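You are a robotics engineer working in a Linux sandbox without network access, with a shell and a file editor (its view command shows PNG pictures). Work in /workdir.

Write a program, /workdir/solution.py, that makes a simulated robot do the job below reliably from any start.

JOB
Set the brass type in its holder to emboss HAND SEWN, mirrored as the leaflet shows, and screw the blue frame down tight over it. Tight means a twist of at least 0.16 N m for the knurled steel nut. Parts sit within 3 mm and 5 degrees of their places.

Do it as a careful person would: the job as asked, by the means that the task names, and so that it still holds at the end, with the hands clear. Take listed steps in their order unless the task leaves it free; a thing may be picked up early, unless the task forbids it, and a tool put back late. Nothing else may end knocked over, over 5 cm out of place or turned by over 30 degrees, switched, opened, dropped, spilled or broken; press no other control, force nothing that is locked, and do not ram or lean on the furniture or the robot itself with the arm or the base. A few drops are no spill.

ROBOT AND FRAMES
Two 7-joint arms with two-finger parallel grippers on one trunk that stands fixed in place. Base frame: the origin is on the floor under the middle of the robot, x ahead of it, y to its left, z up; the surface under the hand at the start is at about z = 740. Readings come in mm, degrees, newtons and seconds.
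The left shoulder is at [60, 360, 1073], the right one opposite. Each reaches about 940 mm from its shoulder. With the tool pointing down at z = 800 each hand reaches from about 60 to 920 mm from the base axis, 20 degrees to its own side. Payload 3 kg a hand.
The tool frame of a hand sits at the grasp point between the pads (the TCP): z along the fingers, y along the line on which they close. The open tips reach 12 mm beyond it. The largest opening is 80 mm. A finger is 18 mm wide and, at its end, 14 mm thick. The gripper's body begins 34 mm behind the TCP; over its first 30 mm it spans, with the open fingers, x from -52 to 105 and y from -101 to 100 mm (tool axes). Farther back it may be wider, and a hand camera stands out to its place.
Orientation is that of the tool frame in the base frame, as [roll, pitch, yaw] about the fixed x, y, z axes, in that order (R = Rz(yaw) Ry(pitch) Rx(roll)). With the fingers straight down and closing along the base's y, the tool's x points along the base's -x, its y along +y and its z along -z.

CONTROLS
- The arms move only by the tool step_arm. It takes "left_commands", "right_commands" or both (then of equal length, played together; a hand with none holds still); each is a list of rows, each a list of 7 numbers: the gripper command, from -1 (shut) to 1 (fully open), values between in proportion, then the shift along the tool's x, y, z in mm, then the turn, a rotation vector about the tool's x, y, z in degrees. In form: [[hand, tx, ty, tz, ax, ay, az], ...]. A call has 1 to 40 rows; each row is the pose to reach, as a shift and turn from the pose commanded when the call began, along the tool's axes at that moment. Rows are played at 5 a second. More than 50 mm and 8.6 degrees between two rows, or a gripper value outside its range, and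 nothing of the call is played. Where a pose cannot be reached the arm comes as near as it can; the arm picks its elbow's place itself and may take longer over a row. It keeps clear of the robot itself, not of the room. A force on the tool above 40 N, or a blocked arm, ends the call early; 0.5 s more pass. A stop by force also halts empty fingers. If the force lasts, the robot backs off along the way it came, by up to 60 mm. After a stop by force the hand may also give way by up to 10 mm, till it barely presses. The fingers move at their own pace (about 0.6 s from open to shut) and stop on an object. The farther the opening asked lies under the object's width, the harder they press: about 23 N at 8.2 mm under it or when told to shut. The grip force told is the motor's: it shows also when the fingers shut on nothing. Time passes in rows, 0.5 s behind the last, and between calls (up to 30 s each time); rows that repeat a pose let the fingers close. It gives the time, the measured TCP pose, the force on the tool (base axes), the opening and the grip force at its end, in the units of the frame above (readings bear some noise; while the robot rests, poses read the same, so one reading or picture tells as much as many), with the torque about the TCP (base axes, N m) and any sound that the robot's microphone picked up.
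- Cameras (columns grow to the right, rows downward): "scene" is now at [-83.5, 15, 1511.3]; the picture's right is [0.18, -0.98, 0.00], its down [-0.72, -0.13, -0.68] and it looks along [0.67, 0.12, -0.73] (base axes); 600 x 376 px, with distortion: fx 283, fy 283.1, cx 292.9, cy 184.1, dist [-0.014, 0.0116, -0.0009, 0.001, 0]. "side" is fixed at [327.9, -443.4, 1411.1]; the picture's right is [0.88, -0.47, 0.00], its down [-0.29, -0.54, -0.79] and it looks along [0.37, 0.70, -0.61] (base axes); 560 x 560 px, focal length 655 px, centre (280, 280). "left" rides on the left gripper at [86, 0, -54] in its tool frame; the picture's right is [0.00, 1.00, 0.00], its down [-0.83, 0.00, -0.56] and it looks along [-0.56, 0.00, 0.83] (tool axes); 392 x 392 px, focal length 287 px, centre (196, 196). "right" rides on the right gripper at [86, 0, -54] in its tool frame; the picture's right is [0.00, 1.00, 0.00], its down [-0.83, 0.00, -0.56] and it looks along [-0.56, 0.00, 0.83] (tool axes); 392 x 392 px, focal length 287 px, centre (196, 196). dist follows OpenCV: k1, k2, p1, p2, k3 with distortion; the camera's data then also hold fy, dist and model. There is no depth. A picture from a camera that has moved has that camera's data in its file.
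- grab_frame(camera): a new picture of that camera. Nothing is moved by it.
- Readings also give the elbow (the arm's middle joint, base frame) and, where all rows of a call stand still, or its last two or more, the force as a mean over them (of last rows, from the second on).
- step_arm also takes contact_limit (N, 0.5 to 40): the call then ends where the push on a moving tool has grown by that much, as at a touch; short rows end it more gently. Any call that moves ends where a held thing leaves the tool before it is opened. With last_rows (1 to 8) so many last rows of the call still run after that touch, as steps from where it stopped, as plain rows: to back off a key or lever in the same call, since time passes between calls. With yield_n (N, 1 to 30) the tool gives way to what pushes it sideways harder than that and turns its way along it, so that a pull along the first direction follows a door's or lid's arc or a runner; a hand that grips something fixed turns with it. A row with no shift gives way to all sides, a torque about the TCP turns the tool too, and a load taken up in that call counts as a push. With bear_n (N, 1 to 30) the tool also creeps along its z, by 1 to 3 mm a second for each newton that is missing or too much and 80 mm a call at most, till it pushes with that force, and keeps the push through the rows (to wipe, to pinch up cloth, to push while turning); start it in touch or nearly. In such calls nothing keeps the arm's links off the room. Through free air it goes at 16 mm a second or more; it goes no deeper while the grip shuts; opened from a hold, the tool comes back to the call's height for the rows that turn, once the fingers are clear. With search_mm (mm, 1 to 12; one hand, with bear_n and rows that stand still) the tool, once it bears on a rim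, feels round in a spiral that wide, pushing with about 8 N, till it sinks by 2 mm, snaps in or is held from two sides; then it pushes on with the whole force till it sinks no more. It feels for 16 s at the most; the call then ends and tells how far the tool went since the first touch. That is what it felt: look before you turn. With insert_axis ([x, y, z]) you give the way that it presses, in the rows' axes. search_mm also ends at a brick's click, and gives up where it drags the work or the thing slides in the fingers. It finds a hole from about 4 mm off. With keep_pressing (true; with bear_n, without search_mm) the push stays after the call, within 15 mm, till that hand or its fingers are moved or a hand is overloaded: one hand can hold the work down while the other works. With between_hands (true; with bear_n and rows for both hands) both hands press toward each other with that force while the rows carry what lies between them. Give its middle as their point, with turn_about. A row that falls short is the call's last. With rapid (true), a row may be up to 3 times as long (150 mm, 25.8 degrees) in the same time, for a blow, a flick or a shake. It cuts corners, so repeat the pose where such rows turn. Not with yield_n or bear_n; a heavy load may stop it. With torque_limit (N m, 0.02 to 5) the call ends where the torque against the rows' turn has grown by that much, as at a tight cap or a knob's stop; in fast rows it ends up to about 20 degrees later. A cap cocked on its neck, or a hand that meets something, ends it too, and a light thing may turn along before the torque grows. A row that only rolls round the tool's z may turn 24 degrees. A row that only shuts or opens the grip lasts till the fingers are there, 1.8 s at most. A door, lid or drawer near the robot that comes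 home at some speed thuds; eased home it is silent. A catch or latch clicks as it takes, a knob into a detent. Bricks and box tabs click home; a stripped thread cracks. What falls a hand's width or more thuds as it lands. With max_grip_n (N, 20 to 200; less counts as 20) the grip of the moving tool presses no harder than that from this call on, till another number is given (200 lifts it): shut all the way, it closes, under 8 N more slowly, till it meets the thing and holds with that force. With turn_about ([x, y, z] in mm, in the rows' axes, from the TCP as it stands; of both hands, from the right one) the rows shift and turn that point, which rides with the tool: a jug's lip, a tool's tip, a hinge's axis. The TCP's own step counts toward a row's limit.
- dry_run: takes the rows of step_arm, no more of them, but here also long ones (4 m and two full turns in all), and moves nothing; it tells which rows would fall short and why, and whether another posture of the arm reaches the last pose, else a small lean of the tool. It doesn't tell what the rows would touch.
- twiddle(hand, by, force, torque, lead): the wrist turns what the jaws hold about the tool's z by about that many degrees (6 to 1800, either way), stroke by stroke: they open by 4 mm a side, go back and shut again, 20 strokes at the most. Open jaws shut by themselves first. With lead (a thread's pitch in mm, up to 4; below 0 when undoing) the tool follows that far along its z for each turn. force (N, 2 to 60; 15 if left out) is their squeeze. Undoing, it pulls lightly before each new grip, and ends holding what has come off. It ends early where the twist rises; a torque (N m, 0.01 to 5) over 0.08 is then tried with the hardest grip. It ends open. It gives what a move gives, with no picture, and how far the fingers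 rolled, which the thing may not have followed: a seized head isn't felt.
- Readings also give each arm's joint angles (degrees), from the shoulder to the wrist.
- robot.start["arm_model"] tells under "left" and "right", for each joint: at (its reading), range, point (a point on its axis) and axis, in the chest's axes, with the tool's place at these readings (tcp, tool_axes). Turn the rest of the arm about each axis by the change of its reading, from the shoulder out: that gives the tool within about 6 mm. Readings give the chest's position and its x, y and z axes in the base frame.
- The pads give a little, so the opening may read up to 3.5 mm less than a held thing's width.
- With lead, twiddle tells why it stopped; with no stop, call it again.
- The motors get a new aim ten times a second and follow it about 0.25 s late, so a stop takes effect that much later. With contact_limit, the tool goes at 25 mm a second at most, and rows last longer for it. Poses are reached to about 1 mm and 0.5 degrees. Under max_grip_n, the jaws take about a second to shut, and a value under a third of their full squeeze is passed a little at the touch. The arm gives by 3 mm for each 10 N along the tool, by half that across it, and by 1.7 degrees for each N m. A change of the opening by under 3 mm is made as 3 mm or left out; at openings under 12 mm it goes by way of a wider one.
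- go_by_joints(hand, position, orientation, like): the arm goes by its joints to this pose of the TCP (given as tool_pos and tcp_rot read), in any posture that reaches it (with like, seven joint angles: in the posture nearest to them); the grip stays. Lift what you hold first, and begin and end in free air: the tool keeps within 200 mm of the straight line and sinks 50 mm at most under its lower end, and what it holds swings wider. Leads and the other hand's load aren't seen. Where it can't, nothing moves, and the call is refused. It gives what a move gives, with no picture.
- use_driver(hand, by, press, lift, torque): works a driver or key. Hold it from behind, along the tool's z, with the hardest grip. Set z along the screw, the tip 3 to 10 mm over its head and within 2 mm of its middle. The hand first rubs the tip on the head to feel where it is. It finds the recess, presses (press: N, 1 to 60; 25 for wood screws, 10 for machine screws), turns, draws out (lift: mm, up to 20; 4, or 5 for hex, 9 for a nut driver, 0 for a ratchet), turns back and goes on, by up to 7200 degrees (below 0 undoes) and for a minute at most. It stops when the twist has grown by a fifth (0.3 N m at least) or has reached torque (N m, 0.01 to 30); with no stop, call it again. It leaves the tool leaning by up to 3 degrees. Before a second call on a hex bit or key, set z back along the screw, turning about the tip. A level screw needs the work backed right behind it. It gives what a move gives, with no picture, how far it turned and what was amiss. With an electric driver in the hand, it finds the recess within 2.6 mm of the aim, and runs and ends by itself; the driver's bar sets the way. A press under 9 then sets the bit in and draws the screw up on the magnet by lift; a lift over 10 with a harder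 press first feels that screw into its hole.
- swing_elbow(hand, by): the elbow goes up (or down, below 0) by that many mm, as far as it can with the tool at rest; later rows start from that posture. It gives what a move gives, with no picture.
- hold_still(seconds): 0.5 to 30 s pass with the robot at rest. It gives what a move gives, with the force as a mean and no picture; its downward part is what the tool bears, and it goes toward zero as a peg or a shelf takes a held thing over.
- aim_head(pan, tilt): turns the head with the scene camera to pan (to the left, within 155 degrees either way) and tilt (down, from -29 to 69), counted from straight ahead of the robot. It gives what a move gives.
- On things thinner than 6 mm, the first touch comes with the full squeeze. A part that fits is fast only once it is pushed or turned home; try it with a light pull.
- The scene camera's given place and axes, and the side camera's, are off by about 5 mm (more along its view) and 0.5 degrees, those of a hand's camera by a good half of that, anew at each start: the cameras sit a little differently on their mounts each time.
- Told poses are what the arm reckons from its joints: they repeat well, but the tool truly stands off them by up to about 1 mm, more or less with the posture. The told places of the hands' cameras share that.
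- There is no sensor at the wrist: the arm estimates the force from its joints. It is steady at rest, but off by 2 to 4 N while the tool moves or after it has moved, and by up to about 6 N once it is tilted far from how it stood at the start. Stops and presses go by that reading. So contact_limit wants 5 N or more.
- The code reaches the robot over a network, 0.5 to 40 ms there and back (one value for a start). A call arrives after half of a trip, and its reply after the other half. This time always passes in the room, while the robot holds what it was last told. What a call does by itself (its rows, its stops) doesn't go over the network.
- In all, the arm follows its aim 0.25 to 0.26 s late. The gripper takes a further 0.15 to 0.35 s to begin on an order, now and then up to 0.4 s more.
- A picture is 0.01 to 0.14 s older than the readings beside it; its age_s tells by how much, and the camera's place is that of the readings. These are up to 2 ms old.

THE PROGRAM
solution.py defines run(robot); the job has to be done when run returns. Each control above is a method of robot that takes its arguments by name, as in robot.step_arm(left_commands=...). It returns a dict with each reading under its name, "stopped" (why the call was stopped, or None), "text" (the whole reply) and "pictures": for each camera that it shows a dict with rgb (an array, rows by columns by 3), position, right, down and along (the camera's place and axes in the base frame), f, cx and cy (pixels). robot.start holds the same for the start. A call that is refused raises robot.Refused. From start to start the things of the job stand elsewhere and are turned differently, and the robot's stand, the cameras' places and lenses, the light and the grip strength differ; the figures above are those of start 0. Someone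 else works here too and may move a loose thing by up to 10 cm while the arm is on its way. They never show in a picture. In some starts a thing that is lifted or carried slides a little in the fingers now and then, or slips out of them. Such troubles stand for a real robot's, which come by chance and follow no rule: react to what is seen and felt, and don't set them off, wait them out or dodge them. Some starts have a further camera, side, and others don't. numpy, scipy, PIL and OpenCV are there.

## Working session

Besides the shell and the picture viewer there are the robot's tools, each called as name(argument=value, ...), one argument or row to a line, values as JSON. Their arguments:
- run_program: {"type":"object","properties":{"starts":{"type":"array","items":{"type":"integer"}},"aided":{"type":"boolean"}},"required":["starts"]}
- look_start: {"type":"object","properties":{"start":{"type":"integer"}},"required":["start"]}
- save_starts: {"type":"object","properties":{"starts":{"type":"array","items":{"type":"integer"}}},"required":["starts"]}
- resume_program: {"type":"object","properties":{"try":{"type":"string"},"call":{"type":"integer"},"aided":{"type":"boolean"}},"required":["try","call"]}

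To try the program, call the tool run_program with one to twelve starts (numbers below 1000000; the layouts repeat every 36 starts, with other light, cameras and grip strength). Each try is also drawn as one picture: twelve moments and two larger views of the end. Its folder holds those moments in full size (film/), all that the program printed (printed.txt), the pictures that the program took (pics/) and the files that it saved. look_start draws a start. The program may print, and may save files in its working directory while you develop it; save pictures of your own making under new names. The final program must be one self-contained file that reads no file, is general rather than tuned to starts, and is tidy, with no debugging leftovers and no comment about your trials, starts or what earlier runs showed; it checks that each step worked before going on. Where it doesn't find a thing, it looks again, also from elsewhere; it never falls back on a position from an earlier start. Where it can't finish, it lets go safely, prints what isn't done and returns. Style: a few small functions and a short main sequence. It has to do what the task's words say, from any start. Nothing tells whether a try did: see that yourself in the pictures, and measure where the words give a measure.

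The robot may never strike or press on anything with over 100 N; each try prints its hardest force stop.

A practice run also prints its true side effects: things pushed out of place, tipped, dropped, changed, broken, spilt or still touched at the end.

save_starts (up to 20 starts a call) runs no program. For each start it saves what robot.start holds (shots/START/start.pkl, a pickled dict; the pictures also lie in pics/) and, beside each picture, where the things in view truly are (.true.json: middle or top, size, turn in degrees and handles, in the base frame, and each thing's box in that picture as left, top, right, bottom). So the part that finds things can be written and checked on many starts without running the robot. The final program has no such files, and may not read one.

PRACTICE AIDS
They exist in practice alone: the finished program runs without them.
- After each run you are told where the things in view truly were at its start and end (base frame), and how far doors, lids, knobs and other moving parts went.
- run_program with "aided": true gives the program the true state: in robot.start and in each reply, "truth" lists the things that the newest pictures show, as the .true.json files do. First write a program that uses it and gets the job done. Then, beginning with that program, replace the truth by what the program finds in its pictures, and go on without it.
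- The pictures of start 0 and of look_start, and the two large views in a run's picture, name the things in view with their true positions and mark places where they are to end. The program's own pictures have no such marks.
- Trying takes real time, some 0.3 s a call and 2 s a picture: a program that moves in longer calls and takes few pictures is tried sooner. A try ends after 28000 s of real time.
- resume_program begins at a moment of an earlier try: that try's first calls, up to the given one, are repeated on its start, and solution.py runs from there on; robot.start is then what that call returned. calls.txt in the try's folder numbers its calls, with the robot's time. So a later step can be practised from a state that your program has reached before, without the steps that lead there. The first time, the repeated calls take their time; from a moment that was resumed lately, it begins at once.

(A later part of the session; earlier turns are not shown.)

```bash
cd /workdir && cat src/a_base.py src/b_view.py src/c_shapes.py src/d_arm.py
```

```text
"""Sets brass type to emboss HAND SEWN and screws the blue frame down over it.

Lengths are in mm, angles in degrees, and poses are 4 x 4 matrices in the robot's base frame.
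The left hand assembles; the right hand fetches what the left one cannot reach.
"""
from collections import Counter
from contextlib import suppress
from dataclasses import dataclass
from itertools import cycle, islice, product

import cv2
import numpy as np
from scipy.spatial import ConvexHull
from scipy.spatial.transform import Rotation

# The blocks from left to right, with the holder's handle pointing away: the text mirrored, between two diamonds.
ROW = ("diamond", "N", "W", "E", "S", "blank", "D", "N", "A", "H", "diamond")
PARTS = ROW + ("frame", "nut", "nut")
SYMMETRIC = ("diamond", "blank", "H", "N")
PITCH = 1.0                             # of the studs' thread
STROKE = 190.0                          # by which the wrist turns a nut at a time
TIGHT = 0.16                            # N m
TABLE = 740.0
TRAY = 8.0                              # height of the trays over the table
TRAVEL = TABLE + 96                     # height of the TCP at which a load clears everything on the table


class Trouble(Exception):
    """A step did not work, and may be tried again."""


class Lost(Trouble):
    """A thing is not where it should be."""

    def __init__(self, thing, message):
        super().__init__(message)
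        self.thing = thing


class Missing(Exception):
    """The job cannot go on."""


# ---------------------------------------------------------------- poses

def shift(x=0.0, y=0.0, z=0.0):
    pose = np.eye(4)
    pose[:3, 3] = x, y, z
    return pose


def turn(x=0.0, y=0.0, z=0.0):
    """The rotation by the rotation vector (x, y, z)."""
    pose = np.eye(4)
    pose[:3, :3] = cv2.Rodrigues(np.radians([x, y, z], dtype=float))[0]
    return pose


def at(position, pose):
    """The orientation of pose, at another position."""
    pose = pose.copy()
    pose[:3, 3] = position
    return pose


def inv(pose):
    return np.linalg.inv(pose)


def apply(pose, points):
    return np.asarray(points, float) @ pose[:3, :3].T + pose[:3, 3]


def rotvec(pose):
    return Rotation.from_matrix(pose[:3, :3]).as_rotvec(degrees=True)


def unit(vectors):
    return vectors / (np.linalg.norm(vectors, axis=-1, keepdims=True) + 1e-12)


def gap(a, b):
    """The distance between the positions of two poses."""
    return np.linalg.norm(a[:3, 3] - b[:3, 3])


def apart(a, b):
    """The distance between two points, seen from above."""
    return np.linalg.norm((a - b)[:2])


def swing(a, b):
    """The angle between the orientations of two poses."""
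    return np.linalg.norm(rotvec(inv(a) @ b))


def heading(vector):
    return np.degrees(np.arctan2(vector[1], vector[0]))


def wrap(angle):
    return (angle + 180) % 360 - 180


def tilt(pose):
    """The angle between the z axis of a pose and straight up."""
    return np.degrees(np.arccos(np.clip(pose[2, 2], -1, 1)))


def grid(*axes):
    return np.stack(np.meshgrid(*axes, indexing="ij"), -1).reshape(-1, len(axes)).astype(float)


def ranked(scored):
    """Tuples that begin with a score, the highest first."""
    return sorted(scored, key=lambda item: -item[0])


def best_of(scored):
    return ranked(scored)[0]


DOWN = turn(y=180)                      # fingers down, camera toward the robot


# ---------------------------------------------------------------- pictures

CELL = 2.5                              # the maps of the table top
MAP_X, MAP_Y = np.arange(150, 1250, CELL), np.arange(-600, 1000, CELL)
MAP = grid(MAP_X, MAP_Y, [TABLE]).reshape(len(MAP_X), len(MAP_Y), 3)
FINGER = [grid([-10, 10], [0, 16], [-9, 12]), np.r_[grid([-11, 11], [6, 20], [-8]), grid([-12, 12], [8, 32], [-22, -40])]]


def paint(picture, pixels, value):
    """Fills the convex outline of some pixels."""
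    cv2.fillConvexPoly(picture, cv2.convexHull(np.int32(np.clip(pixels, -2000, 2000) * 8)), value, shift=3)


class View:
    """A picture of a hand camera, with its pixels sorted by colour."""

    def __init__(self, picture, arm):
        self.arm, self.tool = arm, arm.pose
        self.told = shift(*picture["position"])
        self.told[:3, :3] = np.transpose([picture[axis] for axis in ("right", "down", "along")])
        self.focus, self.middle = picture["f"], np.array([picture["cx"], picture["cy"]]) - 0.5
        rgb = cv2.GaussianBlur(np.float32(picture["rgb"]), (0, 0), 0.6) + 3
        self.tone = np.sqrt(rgb)
        self.free = np.ones(rgb.shape[:2], np.float32)
        for part, side in product(FINGER, (-1, 1)):
            paint(self.free, self.project(apply(self.tool, (part + [0, arm.width / 2, 0]) * [1, side, 1])), 0)
        if arm.balance is None:
            green = rgb[rgb.argmax(2) == 1]
            arm.balance = np.float32([0.77, 1, 0.9] / np.median(green / green[:, 1:2], 0))
        red, green, blue = np.log(rgb * arm.balance).transpose(2, 0, 1)
        self.light = red
        red, blue = red - green, blue - green
        self.brass = (blue < -0.25) & (red + blue < -0.17) & ((red > -0.15) | (blue < -0.4))
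        self.table = (red < -0.15) & (blue < -0.03) & ~self.brass
        self.blue = (blue > 0.2) & (red < -0.08)
        self.grey = (abs(red + 0.03) < 0.13) & (abs(blue - 0.06) < 0.13)
        self.wood = (red > 0.1) & ~self.brass
        self.dark = (green < np.log(85)) & ~self.brass & ~self.table

    @property
    def camera(self):
        return self.told @ self.arm.lens

    def project(self, points):
        local = apply(inv(self.camera), points)
        return local[..., :2] / np.maximum(local[..., 2:], 1) * self.focus + self.middle

    def ignore(self, thing):
        """Leaves out the part of the picture that a thing fills."""
        local = inv(thing.pose) @ self.camera
        pixels = grid(*[range(0, size, 3) for size in self.free.shape])
        rays = np.c_[(pixels[:, ::-1] - self.middle) / self.focus, np.ones(len(pixels))]
        filled = np.zeros_like(self.free)
        filled[tuple(np.int32(pixels).T)] = thing.shape.hides(apply(local, 1000 * rays), local[:3, 3])
        self.free[cv2.dilate(filled, np.ones((9, 9))) > 0] = 0

    def sample(self, layer, points):
        """The values of a layer of the picture at a table of points."""
        return cv2.remap(np.float32(layer), np.float32(self.project(points)), None, cv2.INTER_LINEAR)


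def chart(views, layer, height):
    """A map of the share of the views that show a colour at this height over the table; NaN where none sees it."""
    points = MAP + [0, 0, height]
    shown, seen = np.moveaxis(sum(v.sample(np.dstack([getattr(v, layer) * v.free, v.free]), points) for v in views), 2, 0)
    return shown / np.where(seen > 0.5, seen, np.nan)


def peaks(values, least, spacing):
    """The places on a map where it has its summits, the highest first."""
    summits = (values > least) & (values >= cv2.dilate(values, np.ones((5, 5))))
    found = []
    for place in MAP[summits][np.argsort(-values[summits])]:
        if all(apart(place, other) > spacing for other in found):
            found.append(place)
    return found

# ---------------------------------------------------------------- shapes, and fitting them to pictures

def box(length, depth, bottom, top, x=0.0, y=0.0):
    return grid([x - length / 2, x + length / 2], [y - depth / 2, y + depth / 2], [bottom, top])


def rectangle(length, depth, z):
    return [(sx * length / 2, sy * depth / 2, z) for sx, sy in ((1, 1), (-1, 1), (-1, -1), (1, -1), (1, 1))]


def circle(radius, z, x=0.0, count=16):
    angles = np.linspace(0, 2 * np.pi, count + 1)
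    radius /= np.cos(np.pi / count) ** 0.67
    return np.c_[x + radius * np.cos(angles), radius * np.sin(angles), np.full(count + 1, z)]


class Shape:
    """Convex bodies that hide what is behind them, and points along the edges that pictures show.

    A round shape also has flanks: upright lines that show only where they form its outline.
    """

    def __init__(self, bodies, lines, spacing=2.0, flanks=()):
        self.bodies, self.corners = bodies, np.concatenate(bodies)
        self.middle = (self.corners.min(0) + self.corners.max(0)) / 2
        self.faces = [np.unique(ConvexHull(body).equations.round(6), axis=0) for body in bodies]
        edges = [(a, b, np.zeros(3)) for line in map(np.array, lines) for a, b in zip(line, line[1:])]
        marks = []
        for a, b, normal in edges + [(a, b, unit(a * [1, 1, 0])) for a, b in flanks]:
            count = max(1, round(np.linalg.norm(b - a) / spacing))
            marks += [(a + (b - a) * (k + 0.5) / count, unit(b - a), normal) for k in range(count)]
        self.points, self.ways, self.normals = np.moveaxis(marks, 1, 0)

    def hides(self, points, eye):
        """Which of the points cannot be seen from the eye."""
        hidden = np.zeros(len(points), bool)
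        for faces in self.faces:
            outside, rate = points @ faces[:, :3].T + faces[:, 3] + 0.25, (eye - points) @ faces[:, :3].T + 1e-9
            enter = np.where(rate < 0, -outside / rate, 0).max(1)
            hidden |= np.maximum(enter, 0) < np.where(rate > 0, -outside / rate, 1).min(1)
        return hidden


def block_shape(width, height):
    """A type block. Its origin lies in its sole, x runs along the row and y toward the top of its letter."""
    lines = [rectangle(width - 0.6, 26.4, 0.7), rectangle(width - 1.4, 19.6, height + 0.2)]
    for sx, sy in product((-0.5, 0.5), repeat=2):
        lines += [[(sx * width, sy * depth, z) for depth, z in ((27, 1.5), (27, 10.2), (21, 10.2), (21, height - 1))]]
        lines += [[(sx * width, sy * depth, 10.2), (0, sy * depth, 10.2)] for depth in (21, 27)]
    return Shape([box(width - 0.4, 26.6, 0.5, 10.2), box(width - 0.4, 20.6, 10.2, height - 0.3)], lines)


STUD, FLOOR, DECK, STUD_TOP = 128.5, 12.0, 23.0, 37.0        # the holder: x of the studs, and heights
CHANNEL = 184.5
HOLDER = Shape([box(287, 50, 0, FLOOR), box(12, 40, 0, 19, y=45), box(24, 60, 0, 25, y=93)]
               + [box(287, 10, 0, DECK, y=y) for y in (-20, 20)] + [box(50, 50, 0, DECK, x=x) for x in (-118.5, 118.5)]
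               + [box(8, 8, 0, STUD_TOP, x=x) for x in (-STUD, STUD)],
               [rectangle(287, 50, DECK), rectangle(186.6, 29.6, DECK), rectangle(CHANNEL, 27.6, FLOOR)], 4)
FRAME_REST = [box(220, 13, -14, -9)] + [box(12, 58, -14, 0, x=x) for x in (-110, 110)]
FRAME = Shape([box(285, 10, 0, 4.1, y=y) for y in (-17, 17)] + [box(49, 44, 0, 4.1, x=x) for x in (-118, 118)],
              [rectangle(285, 44, 3.9), rectangle(187, 23, 3.9)] + [circle(3.5, 3.9, x, 8) for x in (-STUD, STUD)], 4)
NUT = Shape([np.r_[circle(10, 0), circle(10.8, 0.9), circle(10.8, 10), circle(10, 10.8)]],
            [circle(10.1, 11, count=24), circle(11, 10.1, count=24), circle(3.5, 11, count=12)])
NUT_RIM = Shape(NUT.bodies, [circle(10.8, z, count=24) for z in (0.6, 10.4)], 2,
                zip(circle(11, 1, count=48)[1:], circle(11, 10, count=48)[1:]))
STUD_END = Shape([box(2, 2, 0, 8)],
                 [np.r_[circle(3, 8.4)[4:13], circle(3, 0)[12:], circle(3, 0)[1:5], circle(3, 8.4)[4:5]]], 1)
LEAFLET = Shape([np.r_[box(420, 193, -1, 0, y=96.5), box(420, 1, 264, 265, y=96.5)]],
                [[(-210, 40, 110), (-210, 0, 0), (210, 0, 0), (210, 40, 110)]], 8)


def find_edges(shape, pose, view, reach, blocked=()):
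    """Looks across the visible edges of a shape, up to reach pixels, for those in the picture.

    Returns points on the edges, the pixels that each moves across its edge for a mm along x, y and z,
    how many pixels off the edge of the picture lies, and how strong that is.
    """
    eye, points = view.camera[:3, 3], apply(pose, shape.points)
    pixels = view.project(points)
    shown = (pixels > 4).all(1) & (pixels < np.array(view.free.shape[::-1]) - 5).all(1)
    shown[shown] = view.free[tuple(np.int32(pixels[shown].round()).T[::-1])] > 0
    shown &= abs(np.sum(shape.normals @ pose[:3, :3].T * unit(points - eye), 1)) < 0.13
    for other, place in [(shape, pose), *blocked]:
        shown &= ~other.hides(apply(inv(place), points), apply(inv(place), eye))
    if not shown.any():
        return np.zeros((0, 3)), np.zeros((0, 3)), np.zeros(0), np.zeros(0)
    points, pixels, ways = points[shown], pixels[shown], shape.ways[shown] @ pose[:3, :3].T
    slopes = (view.project(points[:, None] + 0.01 * np.eye(3)) - pixels[:, None]) / 0.01
    along = unit(np.einsum("nij,ni->nj", slopes, ways))
    across = along[:, ::-1] * [1, -1]
    steps = np.arange(-reach - 1, reach + 1.1, 0.25)
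    lines = pixels[:, None] + steps[:, None] * across[:, None]
    tones = sum(cv2.remap(view.tone, np.float32(lines + k * along[:, None]), None, cv2.INTER_CUBIC) for k in (-1, 0, 1)) / 3
    change = np.linalg.norm(tones[:, 6:] - tones[:, :-6], axis=2)
    before, here, after, steps = change[:, :-2], change[:, 1:-1], change[:, 2:], steps[4:-4]
    summits = here * (here > before) * (here >= after)
    best = np.arange(len(points)), (summits * np.exp(-(steps / reach) ** 2)).argmax(1)
    offsets = steps[best[1]] + np.clip((before - after)[best] / ((before + after - 2 * here)[best] - 1e-9), -1, 1) / 8
    return points, np.einsum("nij,nj->ni", slopes, across), offsets, np.clip((summits[best] - 0.15) / 0.7, 0, 1)


def levers(points, slopes, frame):
    """How the edges move in the picture for a shift (mm) and a turn (degrees) in a frame."""
    slopes = slopes @ frame[:3, :3]
    return np.c_[slopes, np.radians(np.cross(apply(inv(frame), points), slopes))]


def solve(rows, offsets, strengths, spread, so_far, scale):
    """The step that explains the offsets best, with outliers set aside and the whole way kept within its spread."""
    step, stiffness = np.zeros(len(spread)), 2 / np.square(spread)
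    for width in (3 * scale, 2 * scale, scale, scale):
        weighed = rows.T * strengths / (1 + ((offsets - rows @ step) / width) ** 2)
        step = np.linalg.solve(weighed @ rows + np.diag(stiffness), weighed @ offsets - stiffness * so_far)
    return step


def fit(shape, pose, views, spread, frame=None, reaches=(5, 4, 3, 2, 2), blocked=()):
    """Moves a shape onto the edges in the views. Returns its pose and the share of its edges that are met.

    spread tells how far it is likely to be off along and about the axes of frame (the base's, if left out).
    """
    frame = shift(*pose[:3, 3]) if frame is None else frame
    so_far = np.zeros(6)
    for reach in reaches:
        found = [find_edges(shape, pose, view, reach, blocked) for view in views]
        points, slopes, offsets, strengths = map(np.concatenate, zip(*found))
        rows = levers(points, slopes, frame)
        step = solve(rows, offsets, strengths, spread, so_far, reach / 4)
        pose, so_far = frame @ shift(*step[:3]) @ turn(*step[3:]) @ inv(frame) @ pose, so_far + step
    return pose, np.sum(strengths * np.exp(-(offsets - rows @ step) ** 2)) / (len(offsets) + 5)


FLAT = (20, 20, 0.01, 0.01, 0.01, 10)   # the spread of a thing that stands at a known height


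def seek(shape, pose, views, span=4, spread=FLAT):
    """Fits a long, flat thing from starts up to span aside, so as not to be taken in by parallel edges.

    Returns its match and pose.
    """
    starts = [pose @ shift(x, y) for x, y in grid(np.arange(-span - 2, span + 3, 6), np.arange(-span, span + 1, 4))]
    return best_of(fit(shape, start, views, spread, reaches=(7, 6, 4, 3, 2))[::-1] for start in starts)


def calibrate(arms, thing, views):
    """Finds how the cameras truly sit on the hands, from a flat thing seen from several sides.

    The thing is first fitted to each view singly. Returns the share of its edges that are then met in all.
    """
    spread = np.r_[np.tile([4, 4, 4, 0.4, 0.4, 0.4], len(arms)), FLAT]
    so_far = np.zeros(len(spread))
    for arm in arms:
        arm.lens = np.eye(4)
    views = [view for view in views if len(find_edges(thing.shape, thing.pose, view, 3)[0]) > 60]
    for singly, reach in [(True, 3)] + [(False, reach) for reach in (4, 3, 2, 2, 2)]:
        found = []
        for view in views:
            seen = seek(thing.shape, thing.pose, [view], 16, (20, 20, 8, 0.4, 0.4, 1))[1] if singly else thing.pose
            points, slopes, offsets, strengths = find_edges(thing.shape, seen, view, reach)
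            offsets += np.sum(slopes * (points - apply(thing.pose @ inv(seen), points)), 1)
            rows = np.zeros((len(points), len(arms) + 1, 6))
            rows[:, arms.index(view.arm)] = -levers(points, slopes, view.camera)
            rows[:, -1] = levers(points, slopes, thing.pose)
            found.append((rows.reshape(len(points), len(spread)), offsets, strengths))
        step = solve(*map(np.concatenate, zip(*found)), spread, so_far, 3 if singly else reach / 4)
        so_far += step
        *lenses, move = [shift(*part[:3]) @ turn(*part[3:]) for part in step.reshape(-1, 6)]
        thing.pose = thing.pose @ move
        for arm, lens in zip(arms, lenses):
            arm.lens = arm.lens @ lens
    return fit(thing.shape, thing.pose, views, FLAT, reaches=[2])[1]



# ---------------------------------------------------------------- arms

SHUT = 0.0


class Arm:
    """One arm with its gripper and its camera."""

    def __init__(self, robot, name):
        self.robot, self.name = robot, name
        self.side = 1 if name == "left" else -1
        self.shoulder = np.add(robot.start["chest position"], robot.start["arm_model"][name]["point"][0])
        self.rest = shift(620, self.side * 580, TABLE + 340) @ DOWN
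        self.lens = np.eye(4)           # from the camera's told place to its true one
        self.balance = None             # undoes the camera's colour cast
        self.load = None                # the thing in the fingers
        self.grip = None                # the pose of the tool in that thing's frame
        self.read(robot.start)
        self.aim, self.opening = self.pose, 80.0

    def read(self, reply):
        self.pose = shift(*reply[self.name + "_tool_pos"])
        self.pose[:3, :3] = Rotation.from_euler("xyz", reply[self.name + "_tcp_rot"], degrees=True).as_matrix()
        self.width = reply[self.name + "_gripper_width"]
        self.torque = np.array(reply[self.name + "_torque"])
        self.wound = abs(reply[self.name + "_joint angles"][2]) > 45

    def unwind(self):
        """Brings the joints back to the middle of their ranges, with the hand at its rest."""
        angles = Rotation.from_matrix(self.rest[:3, :3]).as_euler("xyz", degrees=True)
        with suppress(self.robot.Refused):
            self.read(self.robot.go_by_joints(hand=self.name, position=self.rest[:3, 3].tolist(),
                                              orientation=angles.tolist(), like=[-20, 15, 0, 100, 0, 65, -20]))
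            self.aim = self.pose

    def easy_yaw(self, point):
        """The tool's heading in the middle of the wrist's range."""
        return heading(point - self.shoulder) - self.side * 45

    def yaw(self, pose):
        """The tool's heading, counted so that it runs through the wrist's range without a jump."""
        easy, level = self.easy_yaw(pose[:3, 3]), pose @ DOWN
        return easy + wrap(heading([level[0, 0] + level[1, 1], level[1, 0] - level[0, 1]]) - easy)

    def strain(self, pose):
        """How far a pose turns the wrist from the middle of its range."""
        return abs(self.yaw(pose) - self.easy_yaw(pose[:3, 3]))

    def reaches(self, pose):
        """A quick guess whether the arm can take a pose."""
        flange = apply(pose, [0, 0, -207]) - self.shoulder
        wrist = flange - 88 * unit(flange - pose[:3, 2] * (flange @ pose[:3, 2]))
        return 205 < np.linalg.norm(wrist) < 714 and self.strain(pose) < 145

    def path(self, start, goal, step=45.0):
        """Poses from start to goal, one for each row."""
        yaws = np.array([self.yaw(start), self.yaw(goal)])
        leans = np.array([rotvec(turn(z=-yaw) @ pose @ DOWN) for yaw, pose in zip(yaws, (start, goal))])
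        angle = abs(yaws[1] - yaws[0]) + np.linalg.norm(leans[1] - leans[0])
        count = int(max(gap(start, goal) / step, angle / 8)) + 1
        mixes = [np.array([1 - k / count, k / count]) for k in range(1, count + 1)]
        return [at(mix @ [start[:3, 3], goal[:3, 3]], turn(z=mix @ yaws) @ turn(*mix @ leans) @ DOWN) for mix in mixes]

    def rows(self, poses):
        """The command that follows the poses, with turns that count on past half a circle."""
        rows, turned = [], np.zeros(3)
        for move in (inv(self.aim) @ pose for pose in poses):
            short = rotvec(move)
            turned = min(short, short - 360 * unit(short), key=lambda option: np.linalg.norm(option - turned))
            rows.append([min(self.opening, 80) / 40 - 1, *move[:3, 3], *turned])
        return {self.name + "_commands": np.array(rows).tolist()}

    def can_follow(self, poses):
        try:
            return "fall short" not in self.robot.dry_run(**self.rows(poses[::-(2 + len(poses) // 40)][::-1]))["text"]
        except self.robot.Refused:
            return False

    def play(self, poses, **options):
        """Follows the poses. Returns why the arm stopped, if it did."""
        for first in range(0, len(poses), 21):
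            part = poses[first:first + 21]
            reply = self.robot.step_arm(**self.rows(part), **options)
            self.read(reply)
            short = gap(self.pose, part[-1]) > 12 or swing(self.pose, part[-1]) > 8
            stopped = reply["stopped"] or ("it fell short" if short else None)
            self.aim = self.pose if stopped or "bear_n" in options else part[-1]
            if self.load and self.width < 6:
                raise Trouble(f"the {self.load.name} slipped out of the fingers")
            if stopped:
                return stopped
        return None

    def move(self, goal, step=45.0, **options):
        return self.play(self.path(self.aim, goal, step) + [goal] * 2, **options)

    def set_fingers(self, opening):
        self.opening = opening
        self.play([self.aim] * 2)

    def look(self):
        return View(self.robot.grab_frame(camera=self.name)["pictures"][self.name], self)
```

```bash
cd /workdir && cat src/e_find.py src/f_parts.py
```

```text
# ---------------------------------------------------------------- finding things

@dataclass(eq=False)
class Thing:
    name: str                           # a sign, UNREAD, "nut", "frame", "holder" or "leaflet"
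    shape: Shape
    pose: np.ndarray

    @property
    def kind(self):
        return "block" if self.name in (*SIGNS, UNREAD) else self.name

    @property
    def middle(self):
        return apply(self.pose, self.shape.middle)

    def covers(self, point):
        """Whether a point lies within this thing or under it."""
        point, above = apply(inv(self.pose), [point, point + [0, 0, 100]])
        return self.shape.hides(point[None], above)[0]


def find_patch(colour, inner, outer, height):
    """The pose at which a map is best filled within the box inner, and best left free from there out to outer."""
    colour = np.float32(np.nan_to_num(colour, nan=0.3))[::2, ::2]
    half = int(outer[:, 0].max() / CELL / 2) + 4
    cells = grid(*[np.arange(-half, half + 1) * CELL * 2] * 2, [0])
    colour, best = cv2.copyMakeBorder(colour, *[half] * 4, cv2.BORDER_CONSTANT), (-1, None)
    for yaw in range(-180, 0, 2):
        local = apply(turn(z=-yaw), cells)
        inside, around = [((local >= part.min(0)) & (local <= part.max(0))).all(1) for part in (inner, outer)]
        around &= ~inside
        pattern = np.float32(inside / inside.sum() - around / around.sum()).reshape(2 * half + 1, -1)
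        _, score, _, (column, row) = cv2.minMaxLoc(cv2.filter2D(colour, -1, pattern)[half:-half, half:-half])
        if score > best[0]:
            best = score, shift(*MAP[2 * row, 2 * column] + [0, 0, height]) @ turn(z=yaw)
    return best[1]


def settle(name, shape, pose, views):
    met, pose = seek(shape, pose, views)
    if met < 0.12:
        raise Trouble(f"the {name} is not to be seen")
    return Thing(name, shape, pose)


def find_holder(views):
    pose = find_patch(chart(views, "grey", DECK), box(287, 50, -1, 1), box(315, 100, -1, 1), 0)
    handle = [sum(v.sample(v.wood, apply(pose, grid([-4, 0, 4], side * np.arange(70, 115, 3), [18]))[None]).sum()
                  for v in views) for side in (1, -1)]
    return settle("holder", HOLDER, pose @ turn(z=180 * np.argmax(handle)), views)


def find_frame(views, height=14):
    pose = find_patch(chart(views, "blue", height + 4), box(285, 44, -1, 1), box(315, 80, -1, 1), height)
    return settle("frame", FRAME, pose, views)


def find_fallen_frame(views):
    """The frame on its rest, on the table or on the holder, level or not."""
    blue = [find_patch(chart(views, "blue", z + 4), box(285, 44, -1, 1), box(315, 80, -1, 1), z) for z in (0, 14, DECK, STUD_TOP)]
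    level = [seek(FRAME, pose, views) for pose in blue]
    starts = [pose @ turn(x=roll) for _, pose in level for roll in (-15, 0, 15)]
    loose = [fit(FRAME, pose, views, (5, 5, 5, 4, 4, 4), reaches=(8, 6, 4, 3, 2, 2))[::-1] for pose in starts]
    met, pose = best_of([(met + 0.05, pose) for met, pose in level] + loose)
    if met < 0.3:
        raise Trouble("the frame is not to be seen")
    return Thing("frame", FRAME, pose)


def find_leaflet(views):
    pose = find_patch(chart(views, "grey", 0), box(420, 30, -1, 1, y=15), box(460, 60, -1, 1), 0)
    return settle("leaflet", LEAFLET, pose, views)

# The width of each sign's block, and its outlines as it prints, in tenths of a mm.
SIGNS = {
    "diamond": (14.0, "0,66 48,0 0,-66 -48,0"),
    "blank": (12.0, ""),
    "A": (19.1, "19,78 75,-78 42,-78 28,-39 -28,-39 -42,-78 -75,-78 -19,78; 0,46 -18,-12 18,-12"),
    "B": (18.0, "-69,78 20,78 56,60 60,28 42,4 64,-14 70,-40 54,-68 24,-78 -69,-78; "
                "34,-22 16,-10 -34,-10 -34,-51 22,-51 34,-40; 26,42 12,52 -34,52 -34,16 12,16 25,25"),
    "D": (17.7, "-69,78 5,78 47,60 69,15 67,-26 52,-55 16,-78 -69,-78; -35,50 7,50 33,25 33,-22 7,-51 -35,-51"),
    "E": (15.6, "-63,78 57,78 57,51 -28,51 -28,15 51,15 51,-12 -28,-12 -28,-50 63,-50 63,-78 -63,-78"),
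    "H": (17.2, "-66,78 -33,78 -33,16 33,16 33,78 66,78 66,-78 33,-78 33,-13 -33,-13 -33,-78 -66,-78"),
    "M": (20.0, "-79,78 -32,78 0,-30 32,78 79,78 79,-78 48,-78 48,30 12,-78 -12,-78 -48,30 -48,-78 -79,-78"),
    "N": (16.4, "66,78 66,-78 26,-78 -35,35 -35,-78 -66,-78 -66,78 -26,78 35,-35 35,78"),
    "S": (16.0, "34,74 52,61 60,47 59,39 32,34 18,50 -4,54 -20,50 -28,36 -25,28 -14,20 40,7 55,-3 66,-27 61,-54 46,-69 "
                "19,-78 -25,-77 -44,-70 -61,-55 -66,-35 -36,-31 -17,-51 10,-53 30,-43 32,-30 17,-17 -32,-5 -51,7 -61,28 "
                "-56,55 -43,69 -22,77 3,79"),
    "T": (15.2, "-67,78 67,78 67,50 17,50 17,-78 -17,-78 -17,50 -67,50"),
    "W": (25.0, "105,78 66,-78 26,-78 0,35 -26,-78 -66,-78 -105,78 -72,78 -46,-36 -18,78 18,78 46,-36 72,78"),
}
UNREAD = "unread"
BLOCKS = {sign: block_shape(width, 26 if sign == "blank" else 29) for sign, (width, _) in SIGNS.items()}
FACE = grid(np.arange(-14, 14.1, 0.25), np.arange(-11, 11.1, 0.25), [32]).reshape(113, 89, 3)


def draw_sign(width, outlines):
    """The mirrored sign as FACE samples it."""
    half = int(width * 2 - 3)
    picture = np.zeros(((2 * half + 1) * 5, 75 * 5), np.uint8)
    corners = [np.int32([corner.split(",") for corner in outline.split()]) for outline in outlines.split(";")]
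    cv2.fillPoly(picture, [np.int32(c[:, ::-1] * [2, -2] + [187, half * 5 + 2]) for c in corners], 255)
    return cv2.GaussianBlur(np.float32(cv2.resize(picture, None, fx=0.2, fy=0.2, interpolation=cv2.INTER_AREA)), (0, 0), 1.2)


GLYPHS = {sign: draw_sign(*data) for sign, data in SIGNS.items() if sign != "blank"}


def facing(pose, views):
    """The cosine of the angle at which each view looks onto a part's face."""
    return np.array([unit(view.camera[:3, 3] - apply(pose, [0, 0, 20])) @ pose[:3, 2] for view in views])


def read_sign(pose, views):
    """How well the best sign matches the block's face, that sign, and the pose turned to suit it."""
    weights = np.clip(facing(pose, views) - 0.38, 0, 1) ** 2
    readings = [(0.0, UNREAD, pose)]
    for turned in (pose, pose @ turn(z=180)) if weights.any() else ():
        faces = [v.sample(v.tone[..., 0], apply(turned, FACE)) for v in views]
        for sign, glyph in GLYPHS.items():
            edge = (len(FACE) - len(glyph)) // 2 - 7
            matches = [cv2.matchTemplate(face[edge:len(FACE) - edge], glyph, cv2.TM_CCOEFF_NORMED).max() for face in faces]
            readings.append((np.average(matches, weights=weights), sign, turned))
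    return best_of(readings)


def meet(views, points):
    """Where the lines from the cameras through a point each come closest."""
    rays = [unit(point - view.camera[:3, 3]) for view, point in zip(views, points)]
    across = [1.001 * np.eye(3) - np.outer(ray, ray) for ray in rays]
    return np.linalg.solve(sum(across), sum(a @ point for a, point in zip(across, points)))


def cover_best(shape, pose, views, scores):
    """Shifts a shape to where its outline covers the most of a score in each view. Returns that sum and the pose."""
    middle, total, places = apply(pose, shape.middle), 0, []
    for view, score in zip(views, scores):
        scale = view.focus / apply(inv(view.camera), middle)[2]
        half, play, pixel = int(28 * scale), int(8 * scale), view.project(middle)
        outline = np.zeros((2 * half + 1, 2 * half + 1), np.float32)
        for body in shape.bodies:
            paint(outline, view.project(apply(pose, body)) - pixel + half, 1)
        window = cv2.getRectSubPix(score, (2 * (half + play) + 1,) * 2, tuple(pixel))
        _, best, _, offset = cv2.minMaxLoc(cv2.matchTemplate(window, outline, cv2.TM_CCORR))
        places.append(middle + view.camera[:3, :2] @ np.subtract(offset, play) / scale)
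        total += best / scale ** 2
    return total, shift(*meet(views, places) - middle) @ pose


RESTS = np.array([(0, 0, 1), (0, 0, -1), (1, 0, 0), (-1, 0, 0), (0, 0.985, -0.174), (0, -0.985, -0.174)])


def lay_down(shape, pose):
    """The pose in which a part comes to rest on its nearest side, on the table or on a tray."""
    up = pose[:3, :3] @ RESTS[np.argmax(RESTS @ pose[2, :3])]
    middle = shift(*apply(pose, shape.middle))
    pose = middle @ turn(*unit(np.cross(up, [0, 0, 1])) * np.degrees(np.arccos(min(up[2], 1)))) @ inv(middle) @ pose
    lowest = apply(pose, shape.corners)[:, 2].min() - TABLE - 0.3
    return shift(z=(TRAY if lowest > TRAY / 2 else 0) - lowest) @ pose


def fit_part(name, pose, views):
    """Fits a block or nut, flat on its support unless leaning suits clearly better. Returns its match, name and pose."""
    shape = NUT if name == "nut" else BLOCKS[name]
    pose, met = fit(shape, pose, views, (5, 5, 5, 6, 6, 10), shift(*apply(pose, shape.middle)), (6, 5, 4, 3, 2, 2))
    flat, met_flat = fit(shape, lay_down(shape, pose), views, (5, 5, 0.15, 0.01, 0.01, 10), reaches=(4, 3, 2, 2))
    if tilt(pose @ inv(flat)) < 4 and gap(pose, flat) < 4:
        met_flat = max(met, met_flat)
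    return best_of([(met, name, pose), (met_flat + 0.06, name, flat)])


def brass_middle(spot, views):
    """The middle of the brass that all views show near a spot."""
    points = grid(*[np.arange(-24, 25, 3)] * 2, np.arange(2, 62, 3))
    for _ in range(3):
        near = points + [*spot[:2], TABLE]
        brass = np.prod([v.sample(v.brass * v.free, near[None])[0] for v in views], 0) * (np.hypot(*points[:, :2].T) < 24)
        if brass.sum() < 60:
            return None
        spot = brass @ near / brass.sum()
    return spot


def guess_block(middle, views):
    """For each way in which a block may lie, the poses and signs whose outlines cover the brass best."""
    scores = [np.float32(2.0 * v.brass + 0.7 * v.dark - 1) * v.free for v in views]
    for lean, spin in [(0, 0), (180, 0), *product((28, 60, 95, 125, 155), (0, 45, 90, 135))]:
        poses = [shift(*middle) @ turn(z=yaw) @ turn(x=lean) @ turn(z=spin) @ shift(z=-14) for yaw in range(0, 360, 18)]
        guesses = [best_of((*cover_best(BLOCKS[sign], pose, views, scores), sign) for sign in ("blank", "E", "A", "W"))
                   for pose in poses[:20 if lean % 180 else 10]]
        yield from ranked(guesses)[:3]


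def find_block(spot, views):
    """The type block near a spot, standing, leaning or lying; None if there is none."""
    middle = brass_middle(spot, views)
    if middle is None:
        return None
    fits = [fit_part(sign, pose, views) for _, pose, sign in guess_block(middle, views)]
    fits = [best_of(fit_part(s, pose, views) for s in ("blank", "diamond", "S", "D", "M", "W")) for *_, pose in ranked(fits)[:5]]
    fits += [(met + 0.15, sign, pose) for match, sign, turned in (read_sign(pose, views) for *_, pose in fits)
             if match > 0.7 and tilt(turned) < 50 for met, _, pose in [fit_part(sign, turned, views)]]
    met, sign, pose = best_of(fits)
    match, read, turned = read_sign(pose, views)
    if met < 0.5:
        return None
    if match > 0.7 and tilt(pose) < 50:
        return Thing(read, BLOCKS[read], turned)
    return Thing("blank" if sign == "blank" and tilt(pose) < 50 else UNREAD, BLOCKS[sign], pose)


def nut_marks(view, points):
    """How much darker each point is than a ring of steel round it."""
    steel = np.where(cv2.dilate(np.uint8(view.grey), np.ones((3, 3))) * view.free > 0, view.light, 0)
    ring = np.min([view.sample(steel, points + offset) for offset in circle(6, 0, count=8)[1:]], 0)
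    return (ring - view.sample(np.where(view.free > 0, view.light, 9), points)) * (ring > np.log(75))


def small_patches(shown, cell):
    """How well each place on a map lies in a patch of the size of a nut that stands by itself."""
    steps = np.arange(-int(24 / cell), int(24 / cell) + 1) * cell
    radius = np.hypot(*np.meshgrid(steps, steps))
    inner, outer = radius < 8, (radius > 16) & (radius < 24)
    return cv2.filter2D(np.float32(np.nan_to_num(shown, nan=0.5)), -1, inner / inner.sum() - 1.5 * outer / outer.sum())


def level_around(spot, height):
    """A square of points, 1 mm apart, round a spot."""
    return grid(*[range(-45, 46)] * 2, [height]).reshape(91, 91, 3) + [*spot[:2], TABLE]


def summit(level, values):
    """The point in the middle part of such a square at which the values are highest."""
    return level[23:-23, 23:-23].reshape(-1, 3)[values[23:-23, 23:-23].argmax()]


def nut_by_face(spot, views):
    """The nut that shows its hole near a spot, on the table or higher up; None if there is none."""
    levels = np.array([level_around(spot, z) for z in range(11, 64, 4)])
    marks = np.array([[cv2.GaussianBlur(np.maximum(nut_marks(v, level), 0), (0, 0), 1) for level in levels] for v in views])
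    low = [summit(levels[1], mark[1]) for mark in marks]
    holes = [meet(views, low), *low, levels.reshape(-1, 3)[marks.prod(0).argmax()]]
    attitudes = [turn()] + [turn(z=yaw) @ turn(x=40) for yaw in range(0, 360, 30)]
    fits = [fit_part("nut", shift(*hole) @ attitude @ shift(z=-11), views) for hole, attitude in product(holes, attitudes)]
    met, pose = best_of((met * (facing(pose, views).max() > 0.5), pose) for met, _, pose in fits)
    return Thing("nut", NUT, pose) if met > 0.5 else None


def nut_by_rim(spot, views):
    """The nut that leans or stands on its rim near a spot; None if there is none."""
    level = level_around(spot, 11)
    steel = np.mean([small_patches(view.sample(view.grey * view.free, level), 1) for view in views], 0)
    middle = shift(*summit(level, steel))
    starts = [middle @ shift(x, y) @ turn(z=yaw) @ turn(x=lean) @ shift(z=-5.5)
              for x, y, yaw, lean in grid([-3, 3], [-3, 3], range(0, 360, 20), (40, 65, 90))]
    met, pose = best_of(fit(NUT_RIM, start, views, (5, 5, 3, 8, 8, 8), middle, (8, 6, 4, 3, 2, 2))[::-1] for start in starts)
    return Thing("nut", NUT_RIM, pose) if met > 0.6 and steel.max() > 0.3 and tilt(pose) > 25 else None


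def find_nut(spot, views):
    return nut_by_face(spot, views) or nut_by_rim(spot, views)


def nut_spots(views):
    """Places at which the views show something like the hole of a nut, or a small patch of steel."""
    holes = np.max([nut_marks(view, MAP + [0, 0, 13]) for view in views], 0)
    return peaks(holes, 0.25, 20) + peaks(small_patches(chart(views, "grey", 12), CELL), 0.55, 20)


def block_spots(views):
    """Places at which the views show brass."""
    return peaks(cv2.GaussianBlur(np.nan_to_num(chart(views, "brass", 16)), (0, 0), 7 / CELL), 0.3, 28)
```

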